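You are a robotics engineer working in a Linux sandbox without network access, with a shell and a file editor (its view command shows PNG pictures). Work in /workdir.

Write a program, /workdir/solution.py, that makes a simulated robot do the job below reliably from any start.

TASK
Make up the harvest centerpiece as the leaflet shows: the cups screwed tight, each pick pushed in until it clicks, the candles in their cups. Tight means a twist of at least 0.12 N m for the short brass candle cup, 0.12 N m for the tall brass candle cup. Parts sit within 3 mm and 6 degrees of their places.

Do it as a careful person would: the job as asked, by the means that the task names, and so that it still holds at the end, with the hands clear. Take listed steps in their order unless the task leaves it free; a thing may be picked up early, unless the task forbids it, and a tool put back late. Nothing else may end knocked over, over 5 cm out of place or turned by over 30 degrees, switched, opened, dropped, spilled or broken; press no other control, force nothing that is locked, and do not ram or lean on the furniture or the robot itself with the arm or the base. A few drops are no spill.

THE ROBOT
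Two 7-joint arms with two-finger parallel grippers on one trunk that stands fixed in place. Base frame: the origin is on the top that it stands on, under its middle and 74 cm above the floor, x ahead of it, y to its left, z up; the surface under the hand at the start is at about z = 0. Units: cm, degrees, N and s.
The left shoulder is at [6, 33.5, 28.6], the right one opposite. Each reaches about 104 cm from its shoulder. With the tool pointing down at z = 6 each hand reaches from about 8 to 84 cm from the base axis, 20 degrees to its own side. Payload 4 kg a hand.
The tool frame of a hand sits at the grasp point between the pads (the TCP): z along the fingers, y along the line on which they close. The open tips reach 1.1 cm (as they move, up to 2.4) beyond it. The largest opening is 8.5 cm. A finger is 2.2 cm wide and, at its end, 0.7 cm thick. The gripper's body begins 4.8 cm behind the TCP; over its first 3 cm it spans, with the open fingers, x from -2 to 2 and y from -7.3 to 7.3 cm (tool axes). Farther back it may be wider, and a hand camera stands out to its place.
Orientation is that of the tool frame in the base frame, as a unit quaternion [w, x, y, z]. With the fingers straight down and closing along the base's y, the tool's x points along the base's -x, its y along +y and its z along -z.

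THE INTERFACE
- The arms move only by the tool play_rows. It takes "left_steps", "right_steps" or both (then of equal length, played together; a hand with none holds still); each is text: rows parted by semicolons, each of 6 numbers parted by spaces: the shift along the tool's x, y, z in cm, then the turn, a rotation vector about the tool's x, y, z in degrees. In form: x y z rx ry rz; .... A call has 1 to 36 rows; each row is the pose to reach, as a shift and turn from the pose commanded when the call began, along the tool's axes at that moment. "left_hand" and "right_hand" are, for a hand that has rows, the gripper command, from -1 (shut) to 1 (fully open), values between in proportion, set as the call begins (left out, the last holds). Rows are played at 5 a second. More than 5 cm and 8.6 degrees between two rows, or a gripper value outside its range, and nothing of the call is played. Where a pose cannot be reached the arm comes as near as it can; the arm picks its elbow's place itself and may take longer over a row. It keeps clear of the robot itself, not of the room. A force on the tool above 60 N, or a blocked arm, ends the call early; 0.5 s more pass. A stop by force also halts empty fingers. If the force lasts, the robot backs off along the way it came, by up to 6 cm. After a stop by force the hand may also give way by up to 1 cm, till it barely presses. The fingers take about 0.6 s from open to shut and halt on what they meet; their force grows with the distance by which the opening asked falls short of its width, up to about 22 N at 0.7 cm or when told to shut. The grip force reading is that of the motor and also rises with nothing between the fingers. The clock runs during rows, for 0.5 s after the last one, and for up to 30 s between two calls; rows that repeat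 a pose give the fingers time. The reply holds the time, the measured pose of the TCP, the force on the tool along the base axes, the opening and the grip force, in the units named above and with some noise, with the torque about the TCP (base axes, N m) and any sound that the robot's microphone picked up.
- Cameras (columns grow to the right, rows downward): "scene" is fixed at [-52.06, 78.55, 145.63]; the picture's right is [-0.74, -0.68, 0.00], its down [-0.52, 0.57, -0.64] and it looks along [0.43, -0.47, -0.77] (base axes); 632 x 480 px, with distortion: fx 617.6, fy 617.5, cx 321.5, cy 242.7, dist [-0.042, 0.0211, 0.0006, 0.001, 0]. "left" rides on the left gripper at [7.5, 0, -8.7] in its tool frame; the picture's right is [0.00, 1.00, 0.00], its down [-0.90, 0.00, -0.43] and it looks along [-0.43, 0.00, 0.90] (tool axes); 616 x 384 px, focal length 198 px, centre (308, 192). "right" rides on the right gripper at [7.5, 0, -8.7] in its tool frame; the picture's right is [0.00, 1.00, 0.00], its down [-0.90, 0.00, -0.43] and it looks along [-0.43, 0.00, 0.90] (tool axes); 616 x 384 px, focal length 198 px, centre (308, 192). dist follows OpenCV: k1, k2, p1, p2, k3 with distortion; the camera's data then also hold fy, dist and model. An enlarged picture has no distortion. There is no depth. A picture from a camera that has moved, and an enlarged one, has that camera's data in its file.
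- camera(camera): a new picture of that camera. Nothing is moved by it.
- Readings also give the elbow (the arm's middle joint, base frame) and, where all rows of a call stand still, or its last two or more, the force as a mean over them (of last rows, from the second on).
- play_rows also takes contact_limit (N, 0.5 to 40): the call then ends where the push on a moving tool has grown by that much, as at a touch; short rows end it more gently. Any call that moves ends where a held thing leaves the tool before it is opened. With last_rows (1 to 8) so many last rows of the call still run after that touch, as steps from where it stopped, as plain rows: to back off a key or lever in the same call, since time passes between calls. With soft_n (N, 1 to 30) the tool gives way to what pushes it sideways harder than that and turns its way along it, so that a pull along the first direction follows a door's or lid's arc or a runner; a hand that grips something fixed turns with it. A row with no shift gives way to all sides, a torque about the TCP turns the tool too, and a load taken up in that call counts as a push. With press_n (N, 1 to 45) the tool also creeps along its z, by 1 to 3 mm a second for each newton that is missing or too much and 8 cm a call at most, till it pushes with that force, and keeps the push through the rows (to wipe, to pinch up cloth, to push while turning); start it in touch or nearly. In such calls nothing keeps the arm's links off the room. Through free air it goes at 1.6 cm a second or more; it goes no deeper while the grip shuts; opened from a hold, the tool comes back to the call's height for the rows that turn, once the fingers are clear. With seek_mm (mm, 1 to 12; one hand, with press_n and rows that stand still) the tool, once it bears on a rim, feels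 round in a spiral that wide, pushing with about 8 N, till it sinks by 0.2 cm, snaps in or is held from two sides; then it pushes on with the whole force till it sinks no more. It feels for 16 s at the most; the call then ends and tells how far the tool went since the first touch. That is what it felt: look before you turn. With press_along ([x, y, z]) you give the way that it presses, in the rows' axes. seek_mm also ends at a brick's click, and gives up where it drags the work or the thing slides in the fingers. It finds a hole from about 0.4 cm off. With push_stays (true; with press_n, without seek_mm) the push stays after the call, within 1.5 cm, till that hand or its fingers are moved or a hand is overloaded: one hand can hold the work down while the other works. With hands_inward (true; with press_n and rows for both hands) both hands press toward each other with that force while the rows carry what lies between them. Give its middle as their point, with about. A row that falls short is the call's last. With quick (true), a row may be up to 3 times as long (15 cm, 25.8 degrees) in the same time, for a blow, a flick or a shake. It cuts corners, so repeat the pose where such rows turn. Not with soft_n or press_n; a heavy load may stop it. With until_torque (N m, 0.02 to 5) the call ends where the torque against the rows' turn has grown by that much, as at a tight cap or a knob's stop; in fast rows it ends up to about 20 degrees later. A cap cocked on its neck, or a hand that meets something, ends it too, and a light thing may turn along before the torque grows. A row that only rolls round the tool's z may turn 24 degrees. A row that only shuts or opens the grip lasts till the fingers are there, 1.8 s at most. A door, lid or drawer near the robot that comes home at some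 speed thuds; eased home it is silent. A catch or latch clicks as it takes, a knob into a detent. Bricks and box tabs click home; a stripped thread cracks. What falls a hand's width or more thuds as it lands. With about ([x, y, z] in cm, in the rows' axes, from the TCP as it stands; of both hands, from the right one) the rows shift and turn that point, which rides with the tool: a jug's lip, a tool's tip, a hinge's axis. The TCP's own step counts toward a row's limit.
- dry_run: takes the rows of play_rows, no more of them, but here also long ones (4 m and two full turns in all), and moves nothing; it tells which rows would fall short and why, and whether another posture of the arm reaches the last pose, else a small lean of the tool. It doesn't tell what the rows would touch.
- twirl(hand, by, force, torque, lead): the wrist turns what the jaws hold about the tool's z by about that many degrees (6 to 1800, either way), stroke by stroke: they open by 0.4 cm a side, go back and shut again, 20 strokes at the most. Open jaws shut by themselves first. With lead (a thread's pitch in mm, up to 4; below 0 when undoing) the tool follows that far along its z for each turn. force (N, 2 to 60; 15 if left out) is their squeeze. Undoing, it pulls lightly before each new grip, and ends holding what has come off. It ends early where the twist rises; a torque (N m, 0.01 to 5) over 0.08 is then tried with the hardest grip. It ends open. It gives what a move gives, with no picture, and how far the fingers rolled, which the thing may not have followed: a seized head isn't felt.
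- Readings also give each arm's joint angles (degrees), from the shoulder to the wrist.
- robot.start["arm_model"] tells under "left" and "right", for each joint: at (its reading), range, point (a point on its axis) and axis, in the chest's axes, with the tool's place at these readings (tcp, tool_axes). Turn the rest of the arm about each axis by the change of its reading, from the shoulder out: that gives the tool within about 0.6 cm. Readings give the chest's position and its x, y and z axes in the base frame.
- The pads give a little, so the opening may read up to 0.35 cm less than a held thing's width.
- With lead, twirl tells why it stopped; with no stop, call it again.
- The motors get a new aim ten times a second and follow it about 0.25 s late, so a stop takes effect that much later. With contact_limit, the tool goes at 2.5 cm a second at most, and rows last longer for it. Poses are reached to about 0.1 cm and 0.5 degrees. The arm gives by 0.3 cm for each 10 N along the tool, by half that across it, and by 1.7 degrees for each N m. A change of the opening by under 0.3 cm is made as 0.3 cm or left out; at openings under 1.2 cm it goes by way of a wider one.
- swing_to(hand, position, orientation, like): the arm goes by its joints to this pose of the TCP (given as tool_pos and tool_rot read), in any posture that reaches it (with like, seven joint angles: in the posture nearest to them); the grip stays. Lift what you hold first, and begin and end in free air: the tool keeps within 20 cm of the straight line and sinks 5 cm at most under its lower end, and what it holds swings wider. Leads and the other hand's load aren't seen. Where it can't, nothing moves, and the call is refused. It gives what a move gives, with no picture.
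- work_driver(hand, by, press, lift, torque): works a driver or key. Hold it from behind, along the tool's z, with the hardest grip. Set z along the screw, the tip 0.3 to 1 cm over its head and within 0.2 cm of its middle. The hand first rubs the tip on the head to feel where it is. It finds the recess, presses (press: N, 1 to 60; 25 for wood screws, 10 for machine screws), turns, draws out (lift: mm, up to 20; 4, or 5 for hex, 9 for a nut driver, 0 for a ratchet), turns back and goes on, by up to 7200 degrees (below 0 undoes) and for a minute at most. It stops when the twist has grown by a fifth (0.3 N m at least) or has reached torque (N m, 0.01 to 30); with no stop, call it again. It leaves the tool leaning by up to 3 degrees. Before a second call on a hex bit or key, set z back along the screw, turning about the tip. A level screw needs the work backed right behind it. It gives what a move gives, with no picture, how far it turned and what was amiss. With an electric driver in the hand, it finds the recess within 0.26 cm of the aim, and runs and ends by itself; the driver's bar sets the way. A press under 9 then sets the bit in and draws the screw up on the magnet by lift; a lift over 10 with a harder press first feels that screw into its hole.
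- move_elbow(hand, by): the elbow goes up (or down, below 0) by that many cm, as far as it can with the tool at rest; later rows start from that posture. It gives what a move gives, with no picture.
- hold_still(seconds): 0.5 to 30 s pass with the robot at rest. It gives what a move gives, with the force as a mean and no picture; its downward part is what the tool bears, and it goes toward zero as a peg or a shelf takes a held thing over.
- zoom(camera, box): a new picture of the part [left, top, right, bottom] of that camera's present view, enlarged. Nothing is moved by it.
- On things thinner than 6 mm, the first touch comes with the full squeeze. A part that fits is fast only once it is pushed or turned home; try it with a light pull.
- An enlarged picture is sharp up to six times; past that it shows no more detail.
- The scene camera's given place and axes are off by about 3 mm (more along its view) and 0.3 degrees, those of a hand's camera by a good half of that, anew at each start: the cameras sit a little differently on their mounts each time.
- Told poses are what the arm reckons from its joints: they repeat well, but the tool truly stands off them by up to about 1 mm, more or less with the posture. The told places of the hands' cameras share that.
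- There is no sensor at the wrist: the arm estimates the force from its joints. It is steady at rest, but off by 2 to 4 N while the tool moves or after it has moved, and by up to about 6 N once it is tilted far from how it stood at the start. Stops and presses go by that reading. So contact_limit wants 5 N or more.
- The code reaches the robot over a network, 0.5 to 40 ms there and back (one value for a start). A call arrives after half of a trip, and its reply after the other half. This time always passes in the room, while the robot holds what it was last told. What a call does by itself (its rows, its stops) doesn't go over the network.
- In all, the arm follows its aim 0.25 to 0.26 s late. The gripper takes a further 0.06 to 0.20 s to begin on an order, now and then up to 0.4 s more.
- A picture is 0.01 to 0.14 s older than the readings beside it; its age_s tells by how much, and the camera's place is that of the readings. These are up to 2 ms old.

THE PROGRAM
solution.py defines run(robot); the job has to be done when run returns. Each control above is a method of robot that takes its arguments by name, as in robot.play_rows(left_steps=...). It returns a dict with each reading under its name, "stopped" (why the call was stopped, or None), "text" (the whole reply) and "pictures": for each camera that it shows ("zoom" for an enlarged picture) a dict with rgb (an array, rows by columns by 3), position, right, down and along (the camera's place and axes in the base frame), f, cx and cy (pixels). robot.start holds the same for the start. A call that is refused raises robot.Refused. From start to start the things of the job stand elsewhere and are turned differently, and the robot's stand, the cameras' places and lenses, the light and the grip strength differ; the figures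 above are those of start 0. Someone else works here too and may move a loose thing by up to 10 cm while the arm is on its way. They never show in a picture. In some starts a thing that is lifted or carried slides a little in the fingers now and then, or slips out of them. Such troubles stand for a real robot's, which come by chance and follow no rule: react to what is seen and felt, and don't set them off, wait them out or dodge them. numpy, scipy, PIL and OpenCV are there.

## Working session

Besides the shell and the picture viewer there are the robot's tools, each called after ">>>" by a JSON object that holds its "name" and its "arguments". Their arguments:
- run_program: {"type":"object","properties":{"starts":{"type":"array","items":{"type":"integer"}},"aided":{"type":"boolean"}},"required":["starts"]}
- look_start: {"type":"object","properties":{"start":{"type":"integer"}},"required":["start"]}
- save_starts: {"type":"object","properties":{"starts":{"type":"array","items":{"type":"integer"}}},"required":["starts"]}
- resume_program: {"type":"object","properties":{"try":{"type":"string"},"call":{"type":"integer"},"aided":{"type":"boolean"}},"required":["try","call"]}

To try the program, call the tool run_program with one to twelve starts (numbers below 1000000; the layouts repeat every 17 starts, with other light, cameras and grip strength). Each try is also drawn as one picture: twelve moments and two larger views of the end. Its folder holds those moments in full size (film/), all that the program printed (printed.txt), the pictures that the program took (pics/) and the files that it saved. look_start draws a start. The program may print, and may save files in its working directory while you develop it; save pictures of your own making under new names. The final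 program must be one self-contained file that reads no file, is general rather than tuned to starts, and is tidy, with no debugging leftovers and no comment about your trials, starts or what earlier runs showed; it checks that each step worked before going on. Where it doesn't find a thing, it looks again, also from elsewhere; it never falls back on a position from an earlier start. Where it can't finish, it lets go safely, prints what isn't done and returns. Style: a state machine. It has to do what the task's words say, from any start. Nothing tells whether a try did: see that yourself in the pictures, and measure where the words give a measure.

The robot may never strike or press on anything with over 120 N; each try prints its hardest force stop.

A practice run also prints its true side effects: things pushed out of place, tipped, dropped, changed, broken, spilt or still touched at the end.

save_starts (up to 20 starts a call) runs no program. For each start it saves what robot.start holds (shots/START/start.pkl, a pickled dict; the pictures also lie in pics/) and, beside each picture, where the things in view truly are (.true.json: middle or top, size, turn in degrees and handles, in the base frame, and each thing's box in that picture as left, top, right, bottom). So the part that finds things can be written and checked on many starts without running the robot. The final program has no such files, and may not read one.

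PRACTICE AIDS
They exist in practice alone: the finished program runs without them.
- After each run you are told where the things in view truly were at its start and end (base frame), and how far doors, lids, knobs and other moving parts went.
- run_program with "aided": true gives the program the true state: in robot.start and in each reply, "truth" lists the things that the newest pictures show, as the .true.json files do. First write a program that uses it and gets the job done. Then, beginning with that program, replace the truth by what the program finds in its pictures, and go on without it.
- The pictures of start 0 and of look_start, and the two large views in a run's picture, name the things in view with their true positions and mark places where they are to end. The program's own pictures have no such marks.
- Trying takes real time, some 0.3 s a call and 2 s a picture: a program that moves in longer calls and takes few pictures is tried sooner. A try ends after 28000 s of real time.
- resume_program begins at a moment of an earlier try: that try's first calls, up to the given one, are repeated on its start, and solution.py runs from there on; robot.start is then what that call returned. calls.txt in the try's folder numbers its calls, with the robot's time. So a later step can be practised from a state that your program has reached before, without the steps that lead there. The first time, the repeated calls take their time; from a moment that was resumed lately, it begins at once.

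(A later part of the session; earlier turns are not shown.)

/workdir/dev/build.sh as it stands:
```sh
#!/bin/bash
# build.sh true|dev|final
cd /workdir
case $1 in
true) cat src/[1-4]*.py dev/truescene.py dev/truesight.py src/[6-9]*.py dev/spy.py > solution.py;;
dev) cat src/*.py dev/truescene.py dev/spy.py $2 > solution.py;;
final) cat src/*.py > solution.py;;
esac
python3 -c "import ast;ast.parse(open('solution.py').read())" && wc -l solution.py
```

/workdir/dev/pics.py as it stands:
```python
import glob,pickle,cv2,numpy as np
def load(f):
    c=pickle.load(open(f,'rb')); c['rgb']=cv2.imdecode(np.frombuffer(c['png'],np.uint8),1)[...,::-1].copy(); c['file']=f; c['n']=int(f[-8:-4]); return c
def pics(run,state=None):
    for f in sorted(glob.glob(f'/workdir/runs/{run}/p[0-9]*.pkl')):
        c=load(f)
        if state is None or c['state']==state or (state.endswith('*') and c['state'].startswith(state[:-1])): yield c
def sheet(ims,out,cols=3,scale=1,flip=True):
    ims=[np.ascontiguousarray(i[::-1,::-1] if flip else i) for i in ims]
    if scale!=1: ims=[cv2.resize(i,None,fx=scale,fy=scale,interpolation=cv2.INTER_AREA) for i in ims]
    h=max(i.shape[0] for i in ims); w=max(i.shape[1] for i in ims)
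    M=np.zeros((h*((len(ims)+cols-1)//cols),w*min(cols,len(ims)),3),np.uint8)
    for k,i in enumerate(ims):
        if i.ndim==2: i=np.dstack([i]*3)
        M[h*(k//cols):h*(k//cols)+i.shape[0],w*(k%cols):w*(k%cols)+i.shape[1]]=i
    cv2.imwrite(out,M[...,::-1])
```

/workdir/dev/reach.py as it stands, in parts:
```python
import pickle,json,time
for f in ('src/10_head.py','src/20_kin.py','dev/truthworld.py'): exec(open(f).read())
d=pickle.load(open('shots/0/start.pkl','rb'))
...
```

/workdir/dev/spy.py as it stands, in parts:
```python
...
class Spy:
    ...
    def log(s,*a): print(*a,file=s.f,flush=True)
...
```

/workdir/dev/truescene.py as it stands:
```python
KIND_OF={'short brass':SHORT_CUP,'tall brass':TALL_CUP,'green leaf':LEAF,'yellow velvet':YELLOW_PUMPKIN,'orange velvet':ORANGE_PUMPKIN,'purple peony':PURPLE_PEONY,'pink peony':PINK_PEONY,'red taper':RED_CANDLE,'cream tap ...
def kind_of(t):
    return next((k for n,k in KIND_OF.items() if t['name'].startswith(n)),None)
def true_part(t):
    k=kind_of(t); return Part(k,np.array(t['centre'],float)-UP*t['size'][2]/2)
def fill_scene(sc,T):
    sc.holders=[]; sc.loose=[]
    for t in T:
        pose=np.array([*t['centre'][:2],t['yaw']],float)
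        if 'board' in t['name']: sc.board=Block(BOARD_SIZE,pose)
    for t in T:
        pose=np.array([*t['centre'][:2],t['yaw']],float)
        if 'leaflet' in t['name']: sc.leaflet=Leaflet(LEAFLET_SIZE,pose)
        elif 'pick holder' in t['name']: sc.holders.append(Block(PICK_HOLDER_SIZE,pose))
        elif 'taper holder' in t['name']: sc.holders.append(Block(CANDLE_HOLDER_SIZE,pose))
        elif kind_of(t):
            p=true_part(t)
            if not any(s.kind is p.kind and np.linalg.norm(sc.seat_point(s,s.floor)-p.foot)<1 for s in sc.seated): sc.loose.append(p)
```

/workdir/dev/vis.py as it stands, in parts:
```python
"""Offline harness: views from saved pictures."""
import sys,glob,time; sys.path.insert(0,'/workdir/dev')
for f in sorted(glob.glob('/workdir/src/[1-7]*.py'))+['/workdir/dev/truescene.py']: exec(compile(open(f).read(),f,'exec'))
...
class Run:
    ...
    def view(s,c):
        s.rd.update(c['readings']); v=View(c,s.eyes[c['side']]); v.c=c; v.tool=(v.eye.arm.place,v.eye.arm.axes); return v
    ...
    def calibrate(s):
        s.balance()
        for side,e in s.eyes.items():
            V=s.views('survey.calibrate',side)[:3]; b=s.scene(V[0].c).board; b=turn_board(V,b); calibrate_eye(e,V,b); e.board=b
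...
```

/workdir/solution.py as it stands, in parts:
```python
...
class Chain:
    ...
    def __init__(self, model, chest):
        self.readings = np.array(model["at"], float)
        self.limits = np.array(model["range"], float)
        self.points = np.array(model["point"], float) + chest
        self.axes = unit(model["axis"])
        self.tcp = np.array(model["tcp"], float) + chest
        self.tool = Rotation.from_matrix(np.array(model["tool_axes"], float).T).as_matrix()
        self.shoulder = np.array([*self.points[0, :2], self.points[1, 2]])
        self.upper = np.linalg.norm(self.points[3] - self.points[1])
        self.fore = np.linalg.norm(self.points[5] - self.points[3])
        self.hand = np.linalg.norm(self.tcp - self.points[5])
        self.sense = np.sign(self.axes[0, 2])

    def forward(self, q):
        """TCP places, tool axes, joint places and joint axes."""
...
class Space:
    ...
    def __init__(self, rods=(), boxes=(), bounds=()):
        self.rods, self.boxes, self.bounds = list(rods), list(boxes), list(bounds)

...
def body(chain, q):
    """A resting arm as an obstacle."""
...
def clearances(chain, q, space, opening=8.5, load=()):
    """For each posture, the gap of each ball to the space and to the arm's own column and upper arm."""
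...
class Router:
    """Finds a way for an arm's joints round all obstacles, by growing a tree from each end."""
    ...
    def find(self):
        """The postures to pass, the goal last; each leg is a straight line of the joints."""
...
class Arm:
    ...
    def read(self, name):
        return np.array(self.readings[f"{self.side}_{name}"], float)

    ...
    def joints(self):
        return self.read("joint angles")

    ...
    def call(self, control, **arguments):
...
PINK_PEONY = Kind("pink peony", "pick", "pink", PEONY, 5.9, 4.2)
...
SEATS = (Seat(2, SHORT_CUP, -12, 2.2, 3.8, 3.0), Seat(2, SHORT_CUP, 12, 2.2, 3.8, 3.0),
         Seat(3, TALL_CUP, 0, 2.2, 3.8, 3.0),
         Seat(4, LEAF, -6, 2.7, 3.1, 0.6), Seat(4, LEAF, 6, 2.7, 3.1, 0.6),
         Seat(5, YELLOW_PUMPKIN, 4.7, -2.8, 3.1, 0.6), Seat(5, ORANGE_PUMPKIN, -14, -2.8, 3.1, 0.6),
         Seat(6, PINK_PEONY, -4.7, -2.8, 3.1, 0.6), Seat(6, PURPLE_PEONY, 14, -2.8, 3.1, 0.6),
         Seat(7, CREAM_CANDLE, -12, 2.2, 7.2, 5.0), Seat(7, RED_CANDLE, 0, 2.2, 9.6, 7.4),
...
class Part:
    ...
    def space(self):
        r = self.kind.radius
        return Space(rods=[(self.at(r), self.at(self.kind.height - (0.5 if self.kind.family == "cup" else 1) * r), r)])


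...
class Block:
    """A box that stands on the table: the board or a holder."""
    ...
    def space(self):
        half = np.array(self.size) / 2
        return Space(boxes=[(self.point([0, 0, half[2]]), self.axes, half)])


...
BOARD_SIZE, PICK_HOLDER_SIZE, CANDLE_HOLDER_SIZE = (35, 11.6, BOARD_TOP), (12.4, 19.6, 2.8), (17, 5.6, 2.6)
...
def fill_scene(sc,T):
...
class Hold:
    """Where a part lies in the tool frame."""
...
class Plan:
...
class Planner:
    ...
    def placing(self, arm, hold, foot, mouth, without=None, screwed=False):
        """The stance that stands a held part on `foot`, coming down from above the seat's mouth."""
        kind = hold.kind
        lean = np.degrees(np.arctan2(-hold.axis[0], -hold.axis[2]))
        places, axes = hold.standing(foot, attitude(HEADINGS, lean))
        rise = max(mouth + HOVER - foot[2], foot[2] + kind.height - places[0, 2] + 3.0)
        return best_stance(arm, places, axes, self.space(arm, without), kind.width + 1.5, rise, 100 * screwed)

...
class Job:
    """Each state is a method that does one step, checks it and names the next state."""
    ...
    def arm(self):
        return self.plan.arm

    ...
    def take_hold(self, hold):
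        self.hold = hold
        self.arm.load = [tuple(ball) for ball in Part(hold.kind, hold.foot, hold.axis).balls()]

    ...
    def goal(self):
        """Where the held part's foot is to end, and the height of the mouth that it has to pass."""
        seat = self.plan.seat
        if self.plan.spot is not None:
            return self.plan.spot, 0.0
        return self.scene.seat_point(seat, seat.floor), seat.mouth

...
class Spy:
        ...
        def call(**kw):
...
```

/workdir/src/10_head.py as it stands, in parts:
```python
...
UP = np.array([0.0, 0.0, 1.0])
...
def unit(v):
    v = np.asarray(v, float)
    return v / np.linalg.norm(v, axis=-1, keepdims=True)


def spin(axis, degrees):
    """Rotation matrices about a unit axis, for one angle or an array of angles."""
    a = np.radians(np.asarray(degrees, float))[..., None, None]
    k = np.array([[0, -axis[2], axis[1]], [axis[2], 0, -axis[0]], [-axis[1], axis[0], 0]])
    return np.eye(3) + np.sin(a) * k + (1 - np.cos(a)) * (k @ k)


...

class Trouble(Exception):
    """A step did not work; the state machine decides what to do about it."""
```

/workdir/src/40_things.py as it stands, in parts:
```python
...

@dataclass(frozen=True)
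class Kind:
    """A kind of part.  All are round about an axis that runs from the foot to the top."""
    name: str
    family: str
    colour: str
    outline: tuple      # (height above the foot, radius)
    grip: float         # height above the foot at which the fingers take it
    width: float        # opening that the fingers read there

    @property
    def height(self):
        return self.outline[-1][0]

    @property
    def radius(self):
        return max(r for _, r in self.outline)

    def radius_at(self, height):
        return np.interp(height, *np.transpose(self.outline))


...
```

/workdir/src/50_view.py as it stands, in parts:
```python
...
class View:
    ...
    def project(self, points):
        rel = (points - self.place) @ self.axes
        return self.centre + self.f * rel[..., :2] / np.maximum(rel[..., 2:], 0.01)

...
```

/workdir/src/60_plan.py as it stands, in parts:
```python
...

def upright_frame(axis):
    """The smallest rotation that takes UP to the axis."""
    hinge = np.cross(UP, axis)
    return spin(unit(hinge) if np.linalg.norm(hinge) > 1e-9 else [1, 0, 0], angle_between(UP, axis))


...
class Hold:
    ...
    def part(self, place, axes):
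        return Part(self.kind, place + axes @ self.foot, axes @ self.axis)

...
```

```bash
cd /workdir && for r in 20 21 23 24 25; do echo == $r; grep -n -B3 -m1 REFUSED runs/016_start$r/log.txt | cut -c1-260; grep -E "right .* q " runs/016_start$r/log.txt | awk -v n=$(grep -B1 -m1 REFUSED runs/016_start$r/log.txt | head -1 | cut -d' ' -f1) '$1<=n' | tail -1 | cut -c1-200; done; grep -h -c HELD runs/016*/log.txt
```

```text
== 20
288-281 None grasp zoom right HELD d=[0.01, -0.1, -0.01] tilt 0/0
289-282 732.3 grasp play_rows right  p [20.83, 50.34, 11.69] w 4.25 F [0.0, 0.1, -2.0] q [76, 69, 1, 31, -16, 54, -149]  HELD d=[0.0, -0.07, -0.01] tilt 0/1
290-283 None grasp zoom right HELD d=[0.0, -0.07, -0.01] tilt 0/1
291:REFUSED carry.reach swing_to right it found no way there; nothing moved
282 732.3 grasp play_rows right  p [20.83, 50.34, 11.69] w 4.25 F [0.0, 0.1, -2.0] q [76, 69, 1, 31, -16, 54, -149]  HELD d=[0.0, -0.07, -0.01] tilt 0/1
== 21
339-331 None grasp zoom right HELD d=[0.0, 0.0, -0.0] tilt 1/0
340-332 808.8 grasp play_rows right  p [19.15, 53.45, 11.72] w 4.25 F [1.6, 1.2, 0.3] q [77, 71, 2, 28, -19, 50, -148]  HELD d=[0.01, -0.02, -0.02] tilt 1/0
341-333 None grasp zoom right HELD d=[0.01, -0.02, -0.02] tilt 1/0
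342:REFUSED carry.reach swing_to right it found no way there; nothing moved
332 808.8 grasp play_rows right  p [19.15, 53.45, 11.72] w 4.25 F [1.6, 1.2, 0.3] q [77, 71, 2, 28, -19, 50, -148]  HELD d=[0.01, -0.02, -0.02] tilt 1/0
== 23
266-260 None grasp zoom right HELD d=[0.0, 0.04, 0.0] tilt 0/0
267-261 722.4 grasp play_rows right  p [25.43, 52.5, 11.64] w 4.16 F [-0.5, -0.3, -0.9] q [72, 74, 0, 22, -20, 54, -144]  HELD d=[0.09, 0.04, 0.03] tilt 1/1
268-262 None grasp zoom right HELD d=[0.09, 0.04, 0.03] tilt 1/1
269:REFUSED carry.reach swing_to right it found no way there; nothing moved
261 722.4 grasp play_rows right  p [25.43, 52.5, 11.64] w 4.16 F [-0.5, -0.3, -0.9] q [72, 74, 0, 22, -20, 54, -144]  HELD d=[0.09, 0.04, 0.03] tilt 1/1
== 24
255-250 706.3 grasp play_rows right  p [27.4, 48.29, 11.79] w 4.16 F [-1.7, 0.4, 0.4] q [78, 67, -2, 36, 15, 50, 155]  HELD d=[-0.07, 0.15, 0.02] tilt 1/0
256-251 None grasp zoom right HELD d=[-0.07, 0.15, 0.02] tilt 1/0
257-252 709.2 carry.reach swing_to right  p [31.05, 44.34, 10.88] w 4.16 F [-1.2, 1.3, 0.4] q [74, 66, -3, 36, 12, 55, 132]  HELD d=[-0.04, 0.11, 0.07] tilt 13/14
258:REFUSED carry.reach swing_to right it found no way there; nothing moved
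252 709.2 carry.reach swing_to right  p [31.05, 44.34, 10.88] w 4.16 F [-1.2, 1.3, 0.4] q [74, 66, -3, 36, 12, 55, 132]  HELD d=[-0.04, 0.11, 0.07] tilt 13/14
== 25
219-214 634.4 grasp play_rows right  p [27.31, 44.62, 11.82] w 4.07 F [-0.1, 1.3, -1.3] q [78, 65, -2, 38, 17, 56, 144]  HELD d=[0.01, 0.06, 0.02] tilt 1/1
220-215 None grasp zoom right HELD d=[0.01, 0.06, 0.02] tilt 1/1
221-216 636.7 carry.reach swing_to right  p [31.97, 40.75, 14.08] w 4.07 F [1.3, -0.9, -2.1] q [73, 60, -1, 42, 9, 58, 120]  HELD d=[0.05, 0.03, 0.03] tilt 15/15
222:REFUSED carry.reach swing_to right it found no way there; nothing moved
216 636.7 carry.reach swing_to right  p [31.97, 40.75, 14.08] w 4.07 F [1.3, -0.9, -2.1] q [73, 60, -1, 42, 9, 58, 120]  HELD d=[0.05, 0.03, 0.03] tilt 15/15
202
212
209
196
175
199
```

```bash
cd /workdir && for r in 20 21 23 24 25; do echo == $r; grep -A22 -m1 REFUSED runs/016_start$r/log.txt | grep -E "swing_to" | head -0; grep -E "swing_to" runs/016_start$r/log.txt | grep -B3 -A0 REFUSED | cut -c1-170 | head -12; done; grep -E "swing_to" runs/016_start20/log.txt | grep -A16 REFUSED | cut -c1-170 | tail -6
```

```text
== 20
260 698.4 carry.reach swing_to right  p [12.42, 4.79, 11.33] w 4.16 F [-0.8, 1.0, -0.9] q [62, 33, -1, 109, -27, 54, -43]  HELD d=[-0.01, 0.01, 0.05] tilt 0/0
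274 717.3 approach.reach swing_to right  p [17.55, 4.6, 18.49] w 6.2 F [-2.0, 0.6, -1.2] q [61, 21, -1, 107, -17, 56, -35]  
275 723.7 approach.reach swing_to right  p [20.92, 50.19, 11.7] w 6.2 F [0.7, -1.0, -1.1] q [76, 69, 3, 31, -18, 54, -148]  
REFUSED carry.reach swing_to right it found no way there; nothing moved
== 21
312 776.2 carry.reach swing_to right  p [22.99, 5.36, 10.85] w 4.19 F [0.2, 1.7, 0.3] q [57, 43, -1, 87, -12, 72, -22]  HELD d=[0.09, 0.03, -0.03] tilt 0/0
324 792.6 approach.reach swing_to right  p [23.48, 8.27, 20.82] w 6.25 F [1.2, 0.6, 1.4] q [59, 31, -3, 84, -8, 75, -12]  
325 800.1 approach.reach swing_to right  p [19.08, 53.47, 11.74] w 6.25 F [0.5, 1.5, 0.9] q [77, 71, 1, 28, -19, 49, -148]  
REFUSED carry.reach swing_to right it found no way there; nothing moved
--
359 855.2 survey swing_to right  p [23.99, -22.04, 35.0] w 8.51 F [1.2, -0.6, 1.5] q [30, -14, -1, 110, 0, 84, -1]  
364 862.0 approach.reach swing_to right  p [37.71, 17.86, 31.7] w 6.25 F [0.7, 0.1, 0.4] q [53, 29, -1, 69, -8, 66, -75]  
365 866.4 approach.reach swing_to right  p [19.07, 53.49, 11.7] w 6.25 F [-1.7, 2.5, 1.7] q [77, 71, 1, 28, -18, 50, -149]  
REFUSED carry.reach swing_to right it found no way there; nothing moved
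--
398 921.2 survey swing_to right  p [24.0, -22.03, 35.04] w 8.51 F [0.8, 0.6, 1.0] q [30, -14, 0, 110, 0, 84, -1]  
403 928.0 approach.reach swing_to right  p [37.76, 17.76, 31.74] w 6.25 F [0.1, -0.3, 1.1] q [54, 29, 0, 69, -9, 66, -75]  
== 23
240 692.1 carry.reach swing_to right  p [16.88, 32.97, 11.27] w 4.16 F [-0.6, 1.0, 2.2] q [69, 60, -1, 50, -26, 72, -81]  HELD d=[0.03, -0.04, 0.04] tilt 0/0
253 709.9 approach.reach swing_to right  p [19.23, 34.58, 14.17] w 6.12 F [-1.2, -0.2, 0.4] q [68, 59, -1, 46, -26, 74, -91]  
254 713.3 approach.reach swing_to right  p [25.43, 52.53, 11.75] w 6.12 F [-1.0, -1.0, 0.9] q [72, 74, 0, 23, -20, 54, -144]  
REFUSED carry.reach swing_to right it found no way there; nothing moved
--
286 762.7 survey swing_to right  p [23.99, -22.01, 34.99] w 8.51 F [2.1, -1.7, -0.4] q [31, -14, 0, 110, 0, 83, -1]  
291 769.7 approach.reach swing_to right  p [39.58, 17.14, 32.2] w 6.12 F [0.3, 0.5, -0.3] q [52, 30, 1, 67, -10, 69, -73]  
292 774.0 approach.reach swing_to right  p [25.38, 52.36, 11.74] w 6.12 F [0.6, 1.8, 1.5] q [72, 74, 3, 22, -23, 54, -143]  
REFUSED carry.reach swing_to right it found no way there; nothing moved
--
325 829.0 survey swing_to right  p [23.96, -22.03, 34.95] w 8.51 F [1.6, 0.9, -0.3] q [31, -14, 0, 110, 0, 84, -1]  
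330 835.8 approach.reach swing_to right  p [39.53, 17.2, 32.06] w 6.12 F [0.1, -1.5, 1.5] q [52, 30, 1, 67, -10, 68, -72]  
== 24
242 692.4 approach.reach swing_to right  p [57.95, 5.55, 49.01] w 6.16 F [-1.7, -0.6, 0.1] q [38, 26, -4, 48, 8, 75, 67]  
243 697.5 approach.reach swing_to right  p [27.48, 48.34, 11.72] w 6.16 F [-1.6, -0.2, 0.6] q [78, 67, -4, 36, 16, 50, 154]  
252 709.2 carry.reach swing_to right  p [31.05, 44.34, 10.88] w 4.16 F [-1.2, 1.3, 0.4] q [74, 66, -3, 36, 12, 55, 132]  HELD d=[-0.04, 0.11, 0.07] tilt 13/14
REFUSED carry.reach swing_to right it found no way there; nothing moved
== 25
206 620.5 approach.reach swing_to right  p [56.18, 7.97, 45.19] w 6.12 F [0.2, 0.2, 2.2] q [42, 29, -2, 48, 9, 76, 51]  
207 625.9 approach.reach swing_to right  p [27.3, 44.64, 11.69] w 6.12 F [-1.1, 0.4, -0.2] q [79, 65, -1, 37, 16, 56, 145]  
216 636.7 carry.reach swing_to right  p [31.97, 40.75, 14.08] w 4.07 F [1.3, -0.9, -2.1] q [73, 60, -1, 42, 9, 58, 120]  HELD d=[0.05, 0.03, 0.03] tilt 15/15
REFUSED carry.reach swing_to right it found no way there; nothing moved
308 773.8 survey swing_to right  p [35.6, -15.28, 37.13] w 8.51 F [-0.4, 1.9, 1.4] q [45, -12, 1, 110, 17, 61, -34]  
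309 776.2 survey swing_to right  p [24.01, -22.0, 35.02] w 8.51 F [-0.2, 0.9, -0.5] q [30, -14, -1, 110, 0, 84, -1]  
314 784.1 approach.reach swing_to right  p [37.6, 15.58, 31.74] w 6.25 F [-0.3, 0.7, -0.1] q [53, 28, 0, 70, -8, 69, -75]  
315 788.5 approach.reach swing_to right  p [20.87, 50.31, 11.7] w 6.25 F [-0.1, -0.9, -2.1] q [76, 69, 2, 30, -18, 54, -149]  
326 802.0 carry.reach swing_to right  p [21.3, 44.09, 13.01] w 4.16 F [-0.8, 0.3, -1.3] q [77, 56, 2, 55, -12, 41, -134]  HELD d=[0.01, -0.03, 0.04] tilt 13/13
327 806.0 carry.reach swing_to right  p [22.18, 27.85, 13.45] w 4.16 F [-0.6, 1.0, -1.2] q [77, 46, 1, 70, 3, 55, -68]  HELD d=[-0.05, -0.02, 0.05] tilt 37/37
```

```bash
cd /workdir && sed -n 330,336p runs/016_start21/calls.txt | cut -c1-200; cat > dev/x1.py <<'E'

def run(robot):
    from layouts_ import T0
    spy=Spy(robot); job=Job.__new__(Job)
    rd=dict(robot.start); st=pickle.loads(T0); st.update({k:v for k,v in rd.items() if k.startswith(('left_','right_'))}); spy.start=st
    job.__init__(spy); spy.job=job; job.sight.spy=spy; arm=job.arms[1]
    arm.call('hold_still',seconds=.5); arm.call('camera',camera='scene'); sc=job.scene
    T=st['all']; 
    for t in T:
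        if 'board' in t['name']: sc.board=Block(BOARD_SIZE,np.array([*t['centre'][:2],t['yaw']],float))
    sc.seated=list(SEATS[:7])+[SEATS[8]]; fill_scene(sc,T); sc.loose=[p for p in sc.loose if p.kind is not PINK_PEONY]
    job.plan=Plan(0,arm,None,None,SEATS[7]); job.take_hold(Hold(PINK_PEONY,*st['hold'][1:]))
    put=job.planner.placing(arm,job.hold,*job.goal()); space=job.space(arm)
    path=Router(arm,put.posture,space).find(); q0=arm.joints; print('left',job.arms[0].joints.round(),'path',np.round(path))
    def sw(q):
        tcp,tool=(a[0] for a in arm.chain.forward(q)[:2])
        try: arm.call('swing_to',hand='right',position=tcp.tolist(),like=q.tolist(),orientation=np.roll(Rotation.from_matrix(tool).as_quat(),1).tolist()); return True
        except Trouble as e: return False
    other=body(job.arms[0].chain,job.arms[0].joints)
    def info(q):
        g=clearances(arm.chain,q,other,arm.opening,arm.load)[0]; h=clearances(arm.chain,q,sc.space(),arm.opening,arm.load)[0]
        return 'tcp %s other %.1f(%d) room %.1f(%d)'%(arm.chain.forward(q)[0][0].round(1),g.min(),g.argmin(),h.min(),h.argmin())
    for s in (.1,.2,.3,.4,.5,.6,.8,1):
        q=q0+s*(path[0]-q0); ok=sw(q); print(s,ok,info(q))
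        if ok and not sw(q0): print('no way back'); break
    print('stepwise')
    for s in np.arange(1,11)/10:
        q=q0+s*(path[0]-q0); print(s,sw(q),end='; ')
E
python3 - <<'E'
import pickle,sys
sys.path.insert(0,'/workdir/dev')
from pics import load
c=load('/workdir/runs/016_start21/p0333.pkl'); st=dict(c['readings']); st['all']=c['all']; st['hold']=c['hold']; st.pop('truth',None)
s=open('/workdir/dev/x1.py').read().replace("    from layouts_ import T0\n","    T0=%r\n"%pickle.dumps(st))
open('/tmp/x1.py','w').write(s)
E
dev/build.sh true; cat /tmp/x1.py >> solution.py
```

```text
330 806.8 s play_rows
331 806.8 s zoom
332 808.8 s play_rows
333 808.8 s zoom
334 811.8 s play_rows
335 813.9 s play_rows
336 816.2 s swing_to
1065 solution.py
```

>>> {"name": "resume_program", "arguments": {"try": "016_start21", "call": 333, "aided": true}}

```text
start 21: the program ran to its end; ended at 849 s after 24 calls; force stops 0; side effects: cp pink peony is still touched; picture: runs/017_start21/film.png
truly, at the start (base frame, cm): centerpiece board middle [23.0, 19.6, 1.9], turned -79.0 degrees; cream taper candle middle [23.9, -15.1, 7.4], turned -65.0 degrees; red taper candle middle [26.3, -20.1, 7.4], turned -65.0 degrees; cream taper candle middle [21.5, -10.0, 7.4], turned -65.0 degrees; short brass candle cup middle [10.0, -2.1, 2.1], turned -103.0 degrees; tall brass candle cup middle [8.4, -18.3, 3.3], turned -95.0 degrees; short brass candle cup middle [4.6, -11.2, 2.1], turned -81.0 degrees; orange velvet pumpkin pick middle [24.9, 45.8, 4.3], turned -98.0 degrees; pink peony pick middle [19.1, 53.5, 4.0], turned -98.0 degrees; yellow velvet pumpkin pick middle [25.9, 52.6, 4.3], turned -98.0 degrees; purple peony pick middle [18.2, 46.8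, 4.0], turned -98.0 degrees; green leaf pick middle [32.6, 51.6, 5.2], turned -98.0 degrees; green leaf pick middle [31.6, 44.9, 5.2], turned -98.0 degrees; centerpiece leaflet middle [51.3, 9.9, 13.3], turned -79.0 degrees; pick holder middle [25.4, 49.2, 1.4], turned -98.0 degrees; taper holder middle [23.9, -15.1, 1.3], turned -65.0 degrees
truly, at the end (base frame, cm): centerpiece board middle [23.1, 19.6, 1.9], turned -79.0 degrees; cream taper candle middle [23.9, -15.1, 7.4], turned -65.0 degrees; red taper candle middle [26.3, -20.1, 7.4], turned -65.0 degrees; cream taper candle middle [21.5, -10.0, 7.4], turned -65.0 degrees; short brass candle cup middle [23.0, 31.8, 5.1], turned -81.0 degrees; tall brass candle cup middle [25.3, 20.0, 6.3], turned -14.0 degrees; short brass candle cup middle [27.6, 8.2, 5.1], turned -39.0 degrees; orange velvet pumpkin pick middle [17.7, 32.8, 4.5], turned -38.0 degrees; pink peony pick middle [38.7, 12.8, 20.3], turned 85.0 degrees; yellow velvet pumpkin pick middle [21.3, 14.4, 4.5], turned -109.0 degrees; purple peony pick middle [23.0, 5.3, 4.2], turned 2.0 degrees; green leaf pick middle [26.9, 14.2, 5.4], turned 153.0 degrees; green leaf pick middle [24.6, 26.0, 5.4], turned -158.0 degrees; centerpiece leaflet middle [51.3, 9.9, 13.3], turned -79.0 degrees; taper holder middle [23.9, -15.1, 1.3], turned -65.0 degrees; pick holder middle [25.4, 49.2, 1.4], turned -98.0 degrees
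left [  0. -15.  -0.  60.   0. 100. -27.] path [[ 71.  35.   0.  82.  33.  65.   1.]
 [100.  20.   0.  99.  40.  60.  27.]
 [ 94.  44.   0.  92.  51.  46.  69.]]
0.1 True tcp [21.3 50.2 11.8] other 6.5(3) room 3.5(37)
0.2 True tcp [23.4 46.6 12.1] other 6.8(2) room 4.2(37)
0.3 True tcp [25.5 42.7 12.7] other 7.4(2) room 4.7(59)
0.4 True tcp [27.5 38.6 13.4] other 7.9(7) room 4.7(59)
0.5 False tcp [29.4 34.4 14.4] other 8.6(7) room 4.7(59)
0.6 False tcp [31.3 30.  15.5] other 10.8(7) room 4.6(59)
0.8 False tcp [34.7 20.9 18.4] other 13.4(45) room 4.6(59)
1 False tcp [37.7 11.8 22. ] other 16.1(45) room 4.6(59)
stepwise
0.1 True; 0.2 True; 0.3 True; 0.4 True; 0.5 True; 0.6 True; 0.7 True; 0.8 True; 0.9 True; 1.0 True;
```

```bash
cd /workdir
cat > dev/slides.py <<'E'
import sys,re,glob,numpy as np
for f in sorted(sum([glob.glob(f'/workdir/runs/{p}/log.txt') for p in sys.argv[1:]],[])):
    prev=None
    for l in open(f):
        m=re.search(r'HELD d=\[(.*)\] tilt (\d+)/(\d+)',l)
        if not m: prev=None; continue
        d=np.array(eval(m.group(1))); t=int(m.group(2))-int(m.group(3)); w=l.split()
        if 'twirl' in l: prev=None; continue
        p=prev if prev is not None else (np.zeros(3),0)
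        if (np.linalg.norm(d-p[0])>.25 and np.linalg.norm(d)>.2) or abs(t)>3 and abs(t-p[1])>2:
            print(f.split('/')[-2],w[0],w[2],w[3],d,m.group(2),m.group(3),re.findall(r' w ([\d.]+)',l),re.findall(r'F (\[.*?\])',l))
        prev=d,t
E
python3 dev/slides.py '015*' '016*' | head -60
```

```text
015_start1 245 click.lower play_rows [0.1  0.01 0.36] 0 0 ['3.44'] ['[0.7, 1.7, -0.9]']
015_start5 258 recover play_rows [ 3.22 -0.05  4.44] 0 0 ['5.62'] ['[0.7, -0.3, -2.3]']
015_start5 259 recover play_rows [6.66 0.05 9.39] 0 0 ['5.62'] ['[-0.3, -0.4, -2.2]']
016_start20 284 recover play_rows [ 2.69 -0.15  4.63] 1 1 ['5.76'] ['[-0.1, 0.1, -1.8]']
016_start20 285 recover play_rows [5.68 0.02 9.84] 0 0 ['5.76'] ['[0.4, 0.4, -0.3]']
016_start21 334 recover play_rows [2.99 0.04 4.44] 0 1 ['5.76'] ['[0.4, 0.5, -0.7]']
016_start21 335 recover play_rows [6.52 0.02 9.38] 0 1 ['5.76'] ['[0.2, 1.1, -0.6]']
016_start21 374 recover play_rows [ 3.02 -0.    4.45] 0 0 ['5.76'] ['[0.0, 0.8, 0.9]']
016_start21 375 recover play_rows [ 6.43 -0.04  9.34] 0 0 ['5.76'] ['[0.4, 1.2, 0.2]']
016_start21 413 recover play_rows [ 3.1  -0.04  4.42] 0 0 ['5.76'] ['[-0.1, 1.3, 0.8]']
016_start21 414 recover play_rows [ 6.51 -0.05  9.37] 0 0 ['5.76'] ['[0.2, 0.9, 0.8]']
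016_start21 454 recover play_rows [3.06 0.07 4.44] 1 1 ['5.76'] ['[2.2, 0.2, 1.7]']
016_start21 455 recover play_rows [6.45 0.14 9.4 ] 0 1 ['5.76'] ['[0.6, 0.7, -0.2]']
016_start23 88 release play_rows [ 0.26  0.08 -0.15] 0 0 ['4.36'] ['[0.9, 0.1, 1.2]']
016_start23 166 release play_rows [0.31 0.03 0.03] 0 0 ['4.29'] ['[-1.1, -1.3, 2.4]']
016_start23 263 recover play_rows [3.13 0.03 4.21] 0 1 ['5.63'] ['[-0.4, -0.3, -0.8]']
016_start23 264 recover play_rows [ 6.52 -0.04  9.19] 0 1 ['5.63'] ['[-0.2, 0.4, -1.9]']
016_start23 303 recover play_rows [2.91 0.11 4.57] 0 0 ['5.63'] ['[0.0, 1.8, -2.0]']
016_start23 304 recover play_rows [6.36 0.11 9.43] 0 0 ['5.63'] ['[-2.4, -0.2, 2.1]']
016_start23 340 recover play_rows [3.17 0.07 4.53] 0 0 ['5.63'] ['[-0.8, 1.6, 1.7]']
016_start23 341 recover play_rows [6.6  0.02 9.43] 0 0 ['5.63'] ['[0.0, 0.6, -1.7]']
016_start23 377 recover play_rows [3.3  0.03 4.45] 0 0 ['5.63'] ['[-1.3, 1.0, 0.2]']
016_start23 378 recover play_rows [6.72 0.06 9.39] 0 0 ['5.63'] ['[-0.7, 1.2, 0.0]']
016_start24 253 recover play_rows [ 0.14 -3.81  7.31] 66 14 ['5.6'] ['[-1.4, 1.2, 0.8]']
016_start24 254 recover play_rows [ 2.3  -4.95 12.82] 66 14 ['5.6'] ['[-0.4, 1.1, 0.5]']
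016_start25 163 carry.reach swing_to [0.18 0.06 0.46] 1 0 ['3.45'] ['[0.6, 0.5, -1.0]']
016_start25 217 recover play_rows [ -2.6  -14.19   8.26] 90 15 ['5.57'] ['[1.7, 0.5, 0.0]']
016_start25 218 recover play_rows [ -0.92 -15.61  13.97] 90 15 ['5.57'] ['[-0.9, -1.7, 0.0]']
016_start26 154 release play_rows [0.23 0.03 0.18] 0 1 ['4.24'] ['[-0.3, 0.8, 1.8]']
016_start26 173 carry.reach swing_to [ 0.03 -0.02  0.49] 1 0 ['3.43'] ['[1.3, 1.4, 0.0]']
016_start26 285 carry.reach swing_to [-0.14  0.06 -0.23] 1 0 ['4.16'] ['[0.0, -1.6, 0.2]']
016_start26 366 aim play_rows [0.27 0.07 0.19] 2 0 ['1.79'] ['[0.2, 0.1, 0.4]']
016_start26 373 release play_rows [-0.46  0.07  0.14] 1 1 ['3.28'] ['[1.4, 0.6, 0.4]']
```

```bash
cd /workdir && cat > /tmp/t4.py <<'E'
exec(open('/workdir/dev/vis.py').read())
R=Run('016_start26'); ims=[]; seen=set()
for st in ('approach','aim'):
  seen=set()
  for c in R.P:
    if c['state']==st and c['f']>400 and c['kind'] not in seen and c['kind'] in('short cup','tall cup','leaf pick','orange pumpkin','pink peony','cream candle'):
        seen.add(c['kind']); ims.append(c['rgb'])
sheet(ims,'/workdir/dev/a.png',3)
E
python3 /tmp/t4.py
```

```text
(no output)
```

View /workdir/dev/a.png

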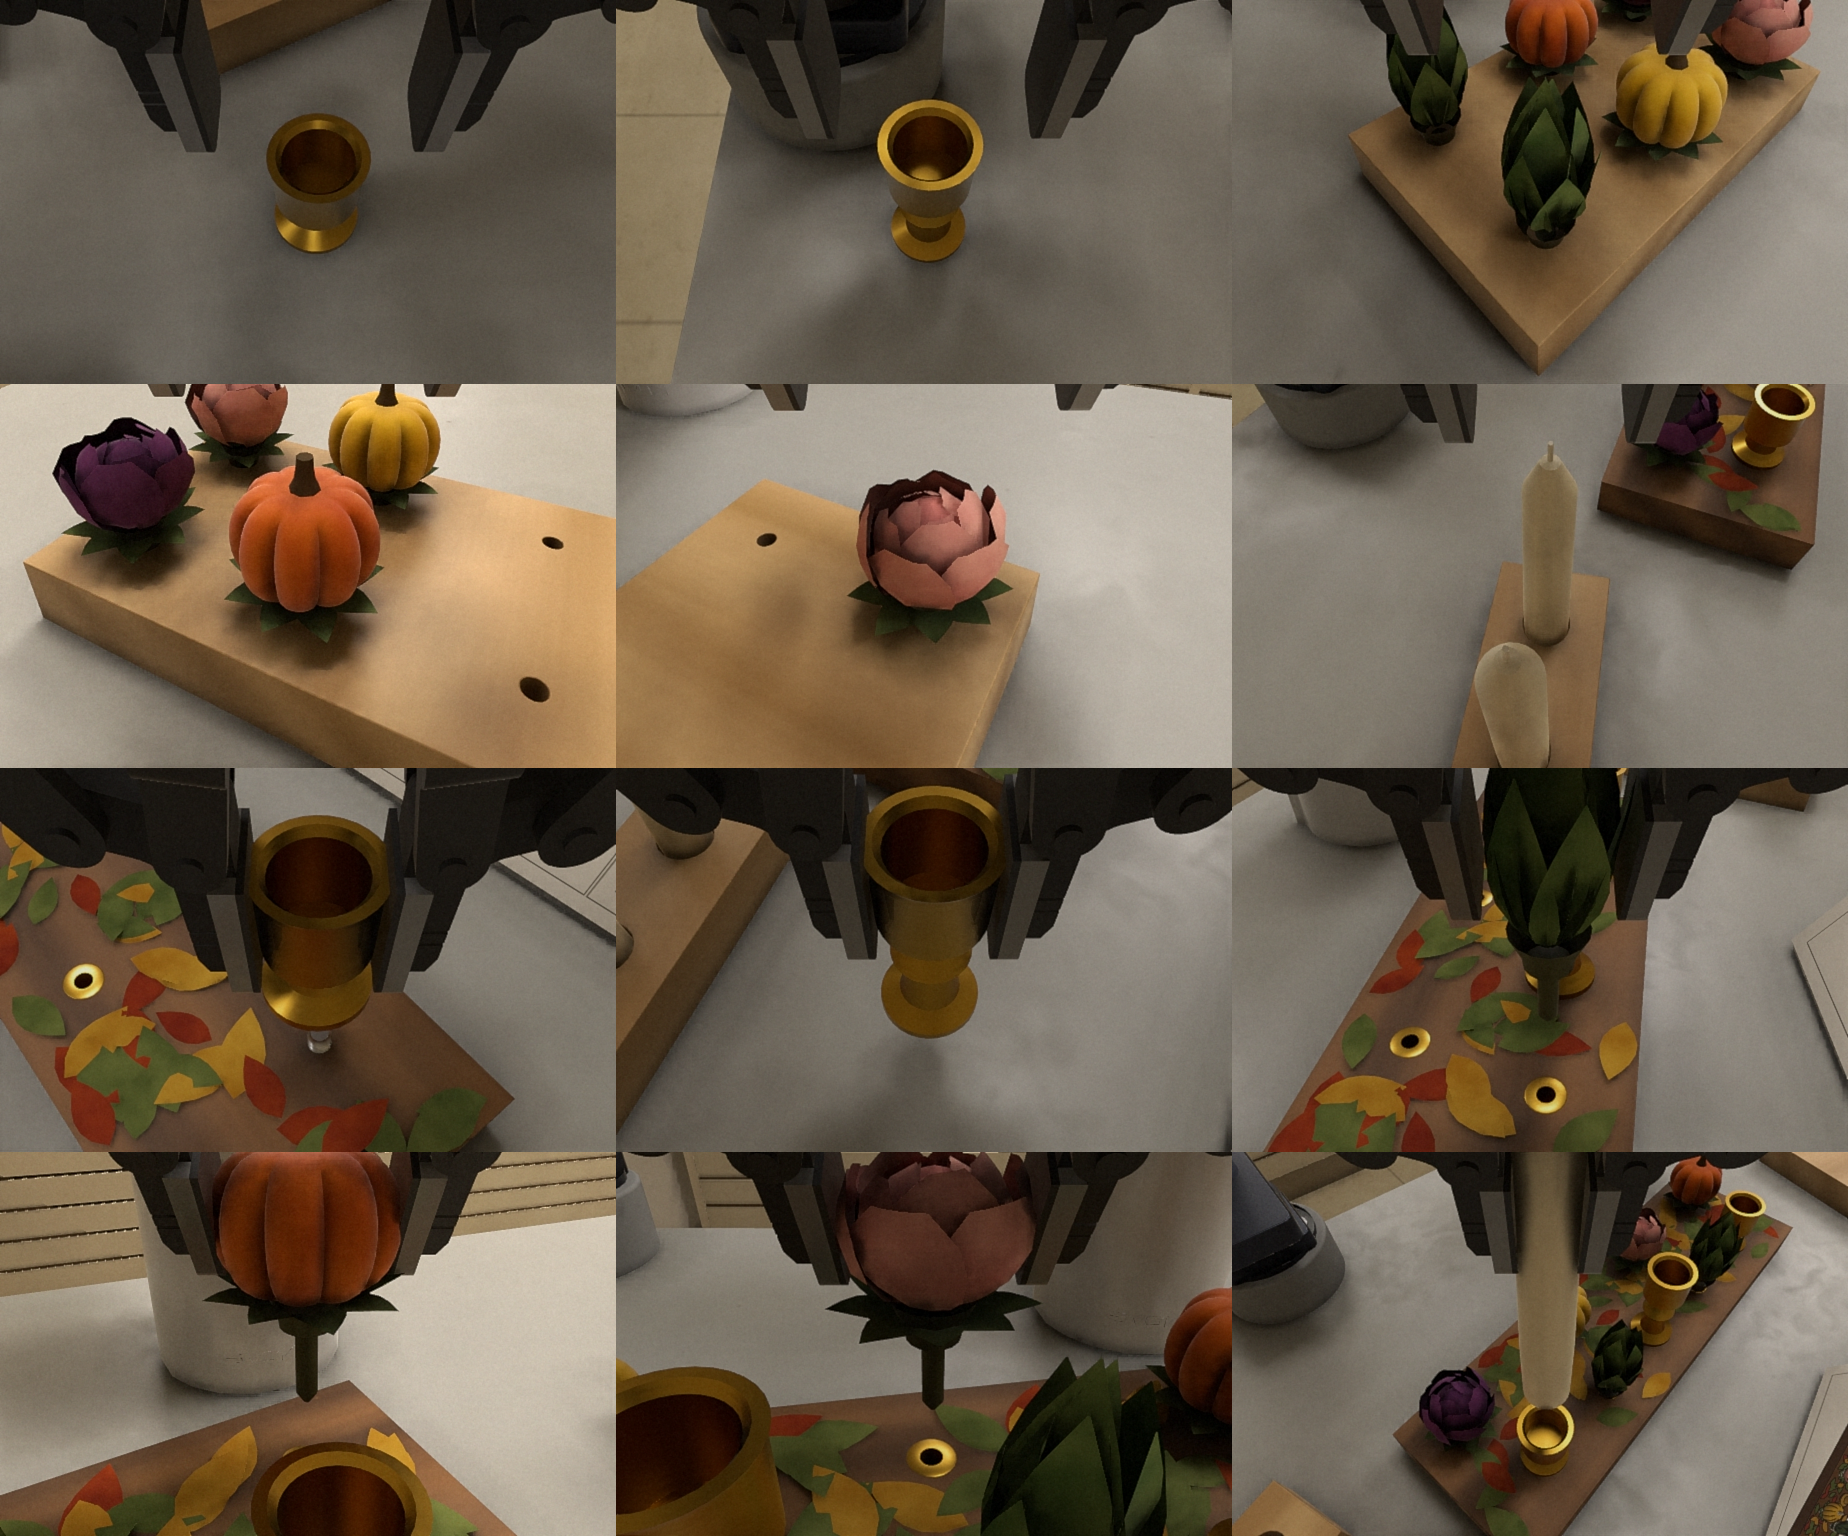

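```bash
cd /workdir && python3 - <<'E'
p='src/60_plan.py'; s=open(p).read()
a=s.index('def upright_frame'); b=s.index('@dataclass\nclass Hold')
fn=s[a:b]; s=s[:a]+s[b:]; open(p,'w').write(s)
p='src/10_head.py'; s=open(p).read()
s=s.replace('class Trouble',fn+'class Trouble'); open(p,'w').write(s)
E
cat > src/51_edges.py <<'E'


# ---------------------------------------------------------------- fitting outlines to pictures

def contour(part, camera):
    """The stretches of a part's outline as seen from a point: starts, ends, outward directions and heights."""
    heights, radii = part.kind.profile
    frame = upright_frame(part.axis)
    eye = (camera - part.foot) @ frame
    ring = spin(UP, np.degrees(np.arctan2(eye[1], eye[0])) + np.linspace(0, 360, 49))[:, :, 0]
    mesh = radii[:, None, None] * ring + heights[:, None, None] * UP
    normals = unit(np.cross(mesh[:-1, 1:] - mesh[1:, :-1], mesh[1:, 1:] - mesh[:-1, :-1]))
    facing = ((eye - mesh[:-1, :-1]) * normals).sum(axis=-1) > 0
    rising, level = facing[:, 1:] != facing[:, :-1], facing[1:] != facing[:-1]
    starts = np.concatenate([mesh[:-1, 1:-1][rising], mesh[1:-1, :-1][level]])
    ends = np.concatenate([mesh[1:, 1:-1][rising], mesh[1:-1, 1:][level]])
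    outward = np.concatenate([(normals[:, 1:] + normals[:, :-1])[rising], (normals[1:] + normals[:-1])[level]])
    middles = (starts + ends) / 2
    rays = middles + np.geomspace(0.15, 8, 24)[:, None, None] * unit(eye - middles)
    solid = np.interp(rays[..., 2], *np.transpose(part.kind.outline), left=0, right=0)
    shown = (np.linalg.norm(rays[..., :2], axis=-1) > solid - 0.03).all(axis=0)
    starts, ends, outward = (a[shown] @ frame.T for a in (starts, ends, outward))
    return starts + part.foot, ends + part.foot, outward, middles[shown, 2]
E
python3 - <<'E'
p='/workdir/src/40_things.py'; s=open(p).read()
s=s.replace('''    def radius_at(self, height):
''','''    @property
    def profile(self):
        """Heights and radii along the outline, from the axis back to the axis, in short steps."""
        corners = np.array([(0, 0), *self.outline, (self.height, 0)], float)
        steps = [np.linspace(a, b, int(np.linalg.norm(b - a) / 0.3) + 1, endpoint=False)
                 for a, b in zip(corners, corners[1:])]
        return np.vstack(steps + [corners[-1]]).T

    def radius_at(self, height):
''')
open(p,'w').write(s)
E
cat >> dev/vis.py <<'E'
KINDS={k.name:k for k in KIND_OF.values()}
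def truth_of(v,kind,near):
    c=[t for t in v.c['truth'] or [] if kind_of(t) is kind]
    return min(c,key=lambda t:np.linalg.norm(t['centre']-near)) if c else None
def crop(v,part,size=300,up=3,draw=True,col=(0,255,255)):
    """enlarged crop round a part with its contour"""
    s,e,o,h=contour(part,v.place); a,b=v.project(s),v.project(e); lo,hi=a.min(0),a.max(0); mid=(lo+hi)/2; k=min(size*.9/max(hi-lo),6)
    M=np.array([[k,0,size/2-k*mid[0]],[0,k,size/2-k*mid[1]]]); im=cv2.warpAffine(np.uint8(255*(v.rgb/255)**.7),M,(size,size),flags=cv2.INTER_CUBIC)
    if draw:
        for p in ((a+b)/2-mid)*k+size/2: cv2.circle(im,tuple(np.int32(np.rint(p))),0,col,-1)
        for p in (a-mid)*k+size/2: cv2.circle(im,tuple(np.int32(np.rint(p))),0,col,-1)
    return im
E
cat > /tmp/t5.py <<'E'
exec(open('/workdir/dev/vis.py').read())
R=Run('016_start20'); R.calibrate(); ims=[]
for st in ('approach','aim'):
  seen=set()
  for c in R.P:
    if c['state']==st and c['f']>400 and c['kind'] not in seen and c['kind'] in sys.argv[1].split(','):
        seen.add(c['kind']); v=R.view(c); k=KINDS[c['kind']]; t=truth_of(v,k,v.tool[0]); ims.append(crop(v,true_part(t),500))
sheet(ims,'/workdir/dev/a.png',3)
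E
python3 /tmp/t5.py 'short cup,tall cup,cream candle'
```

```text
(no output)
```

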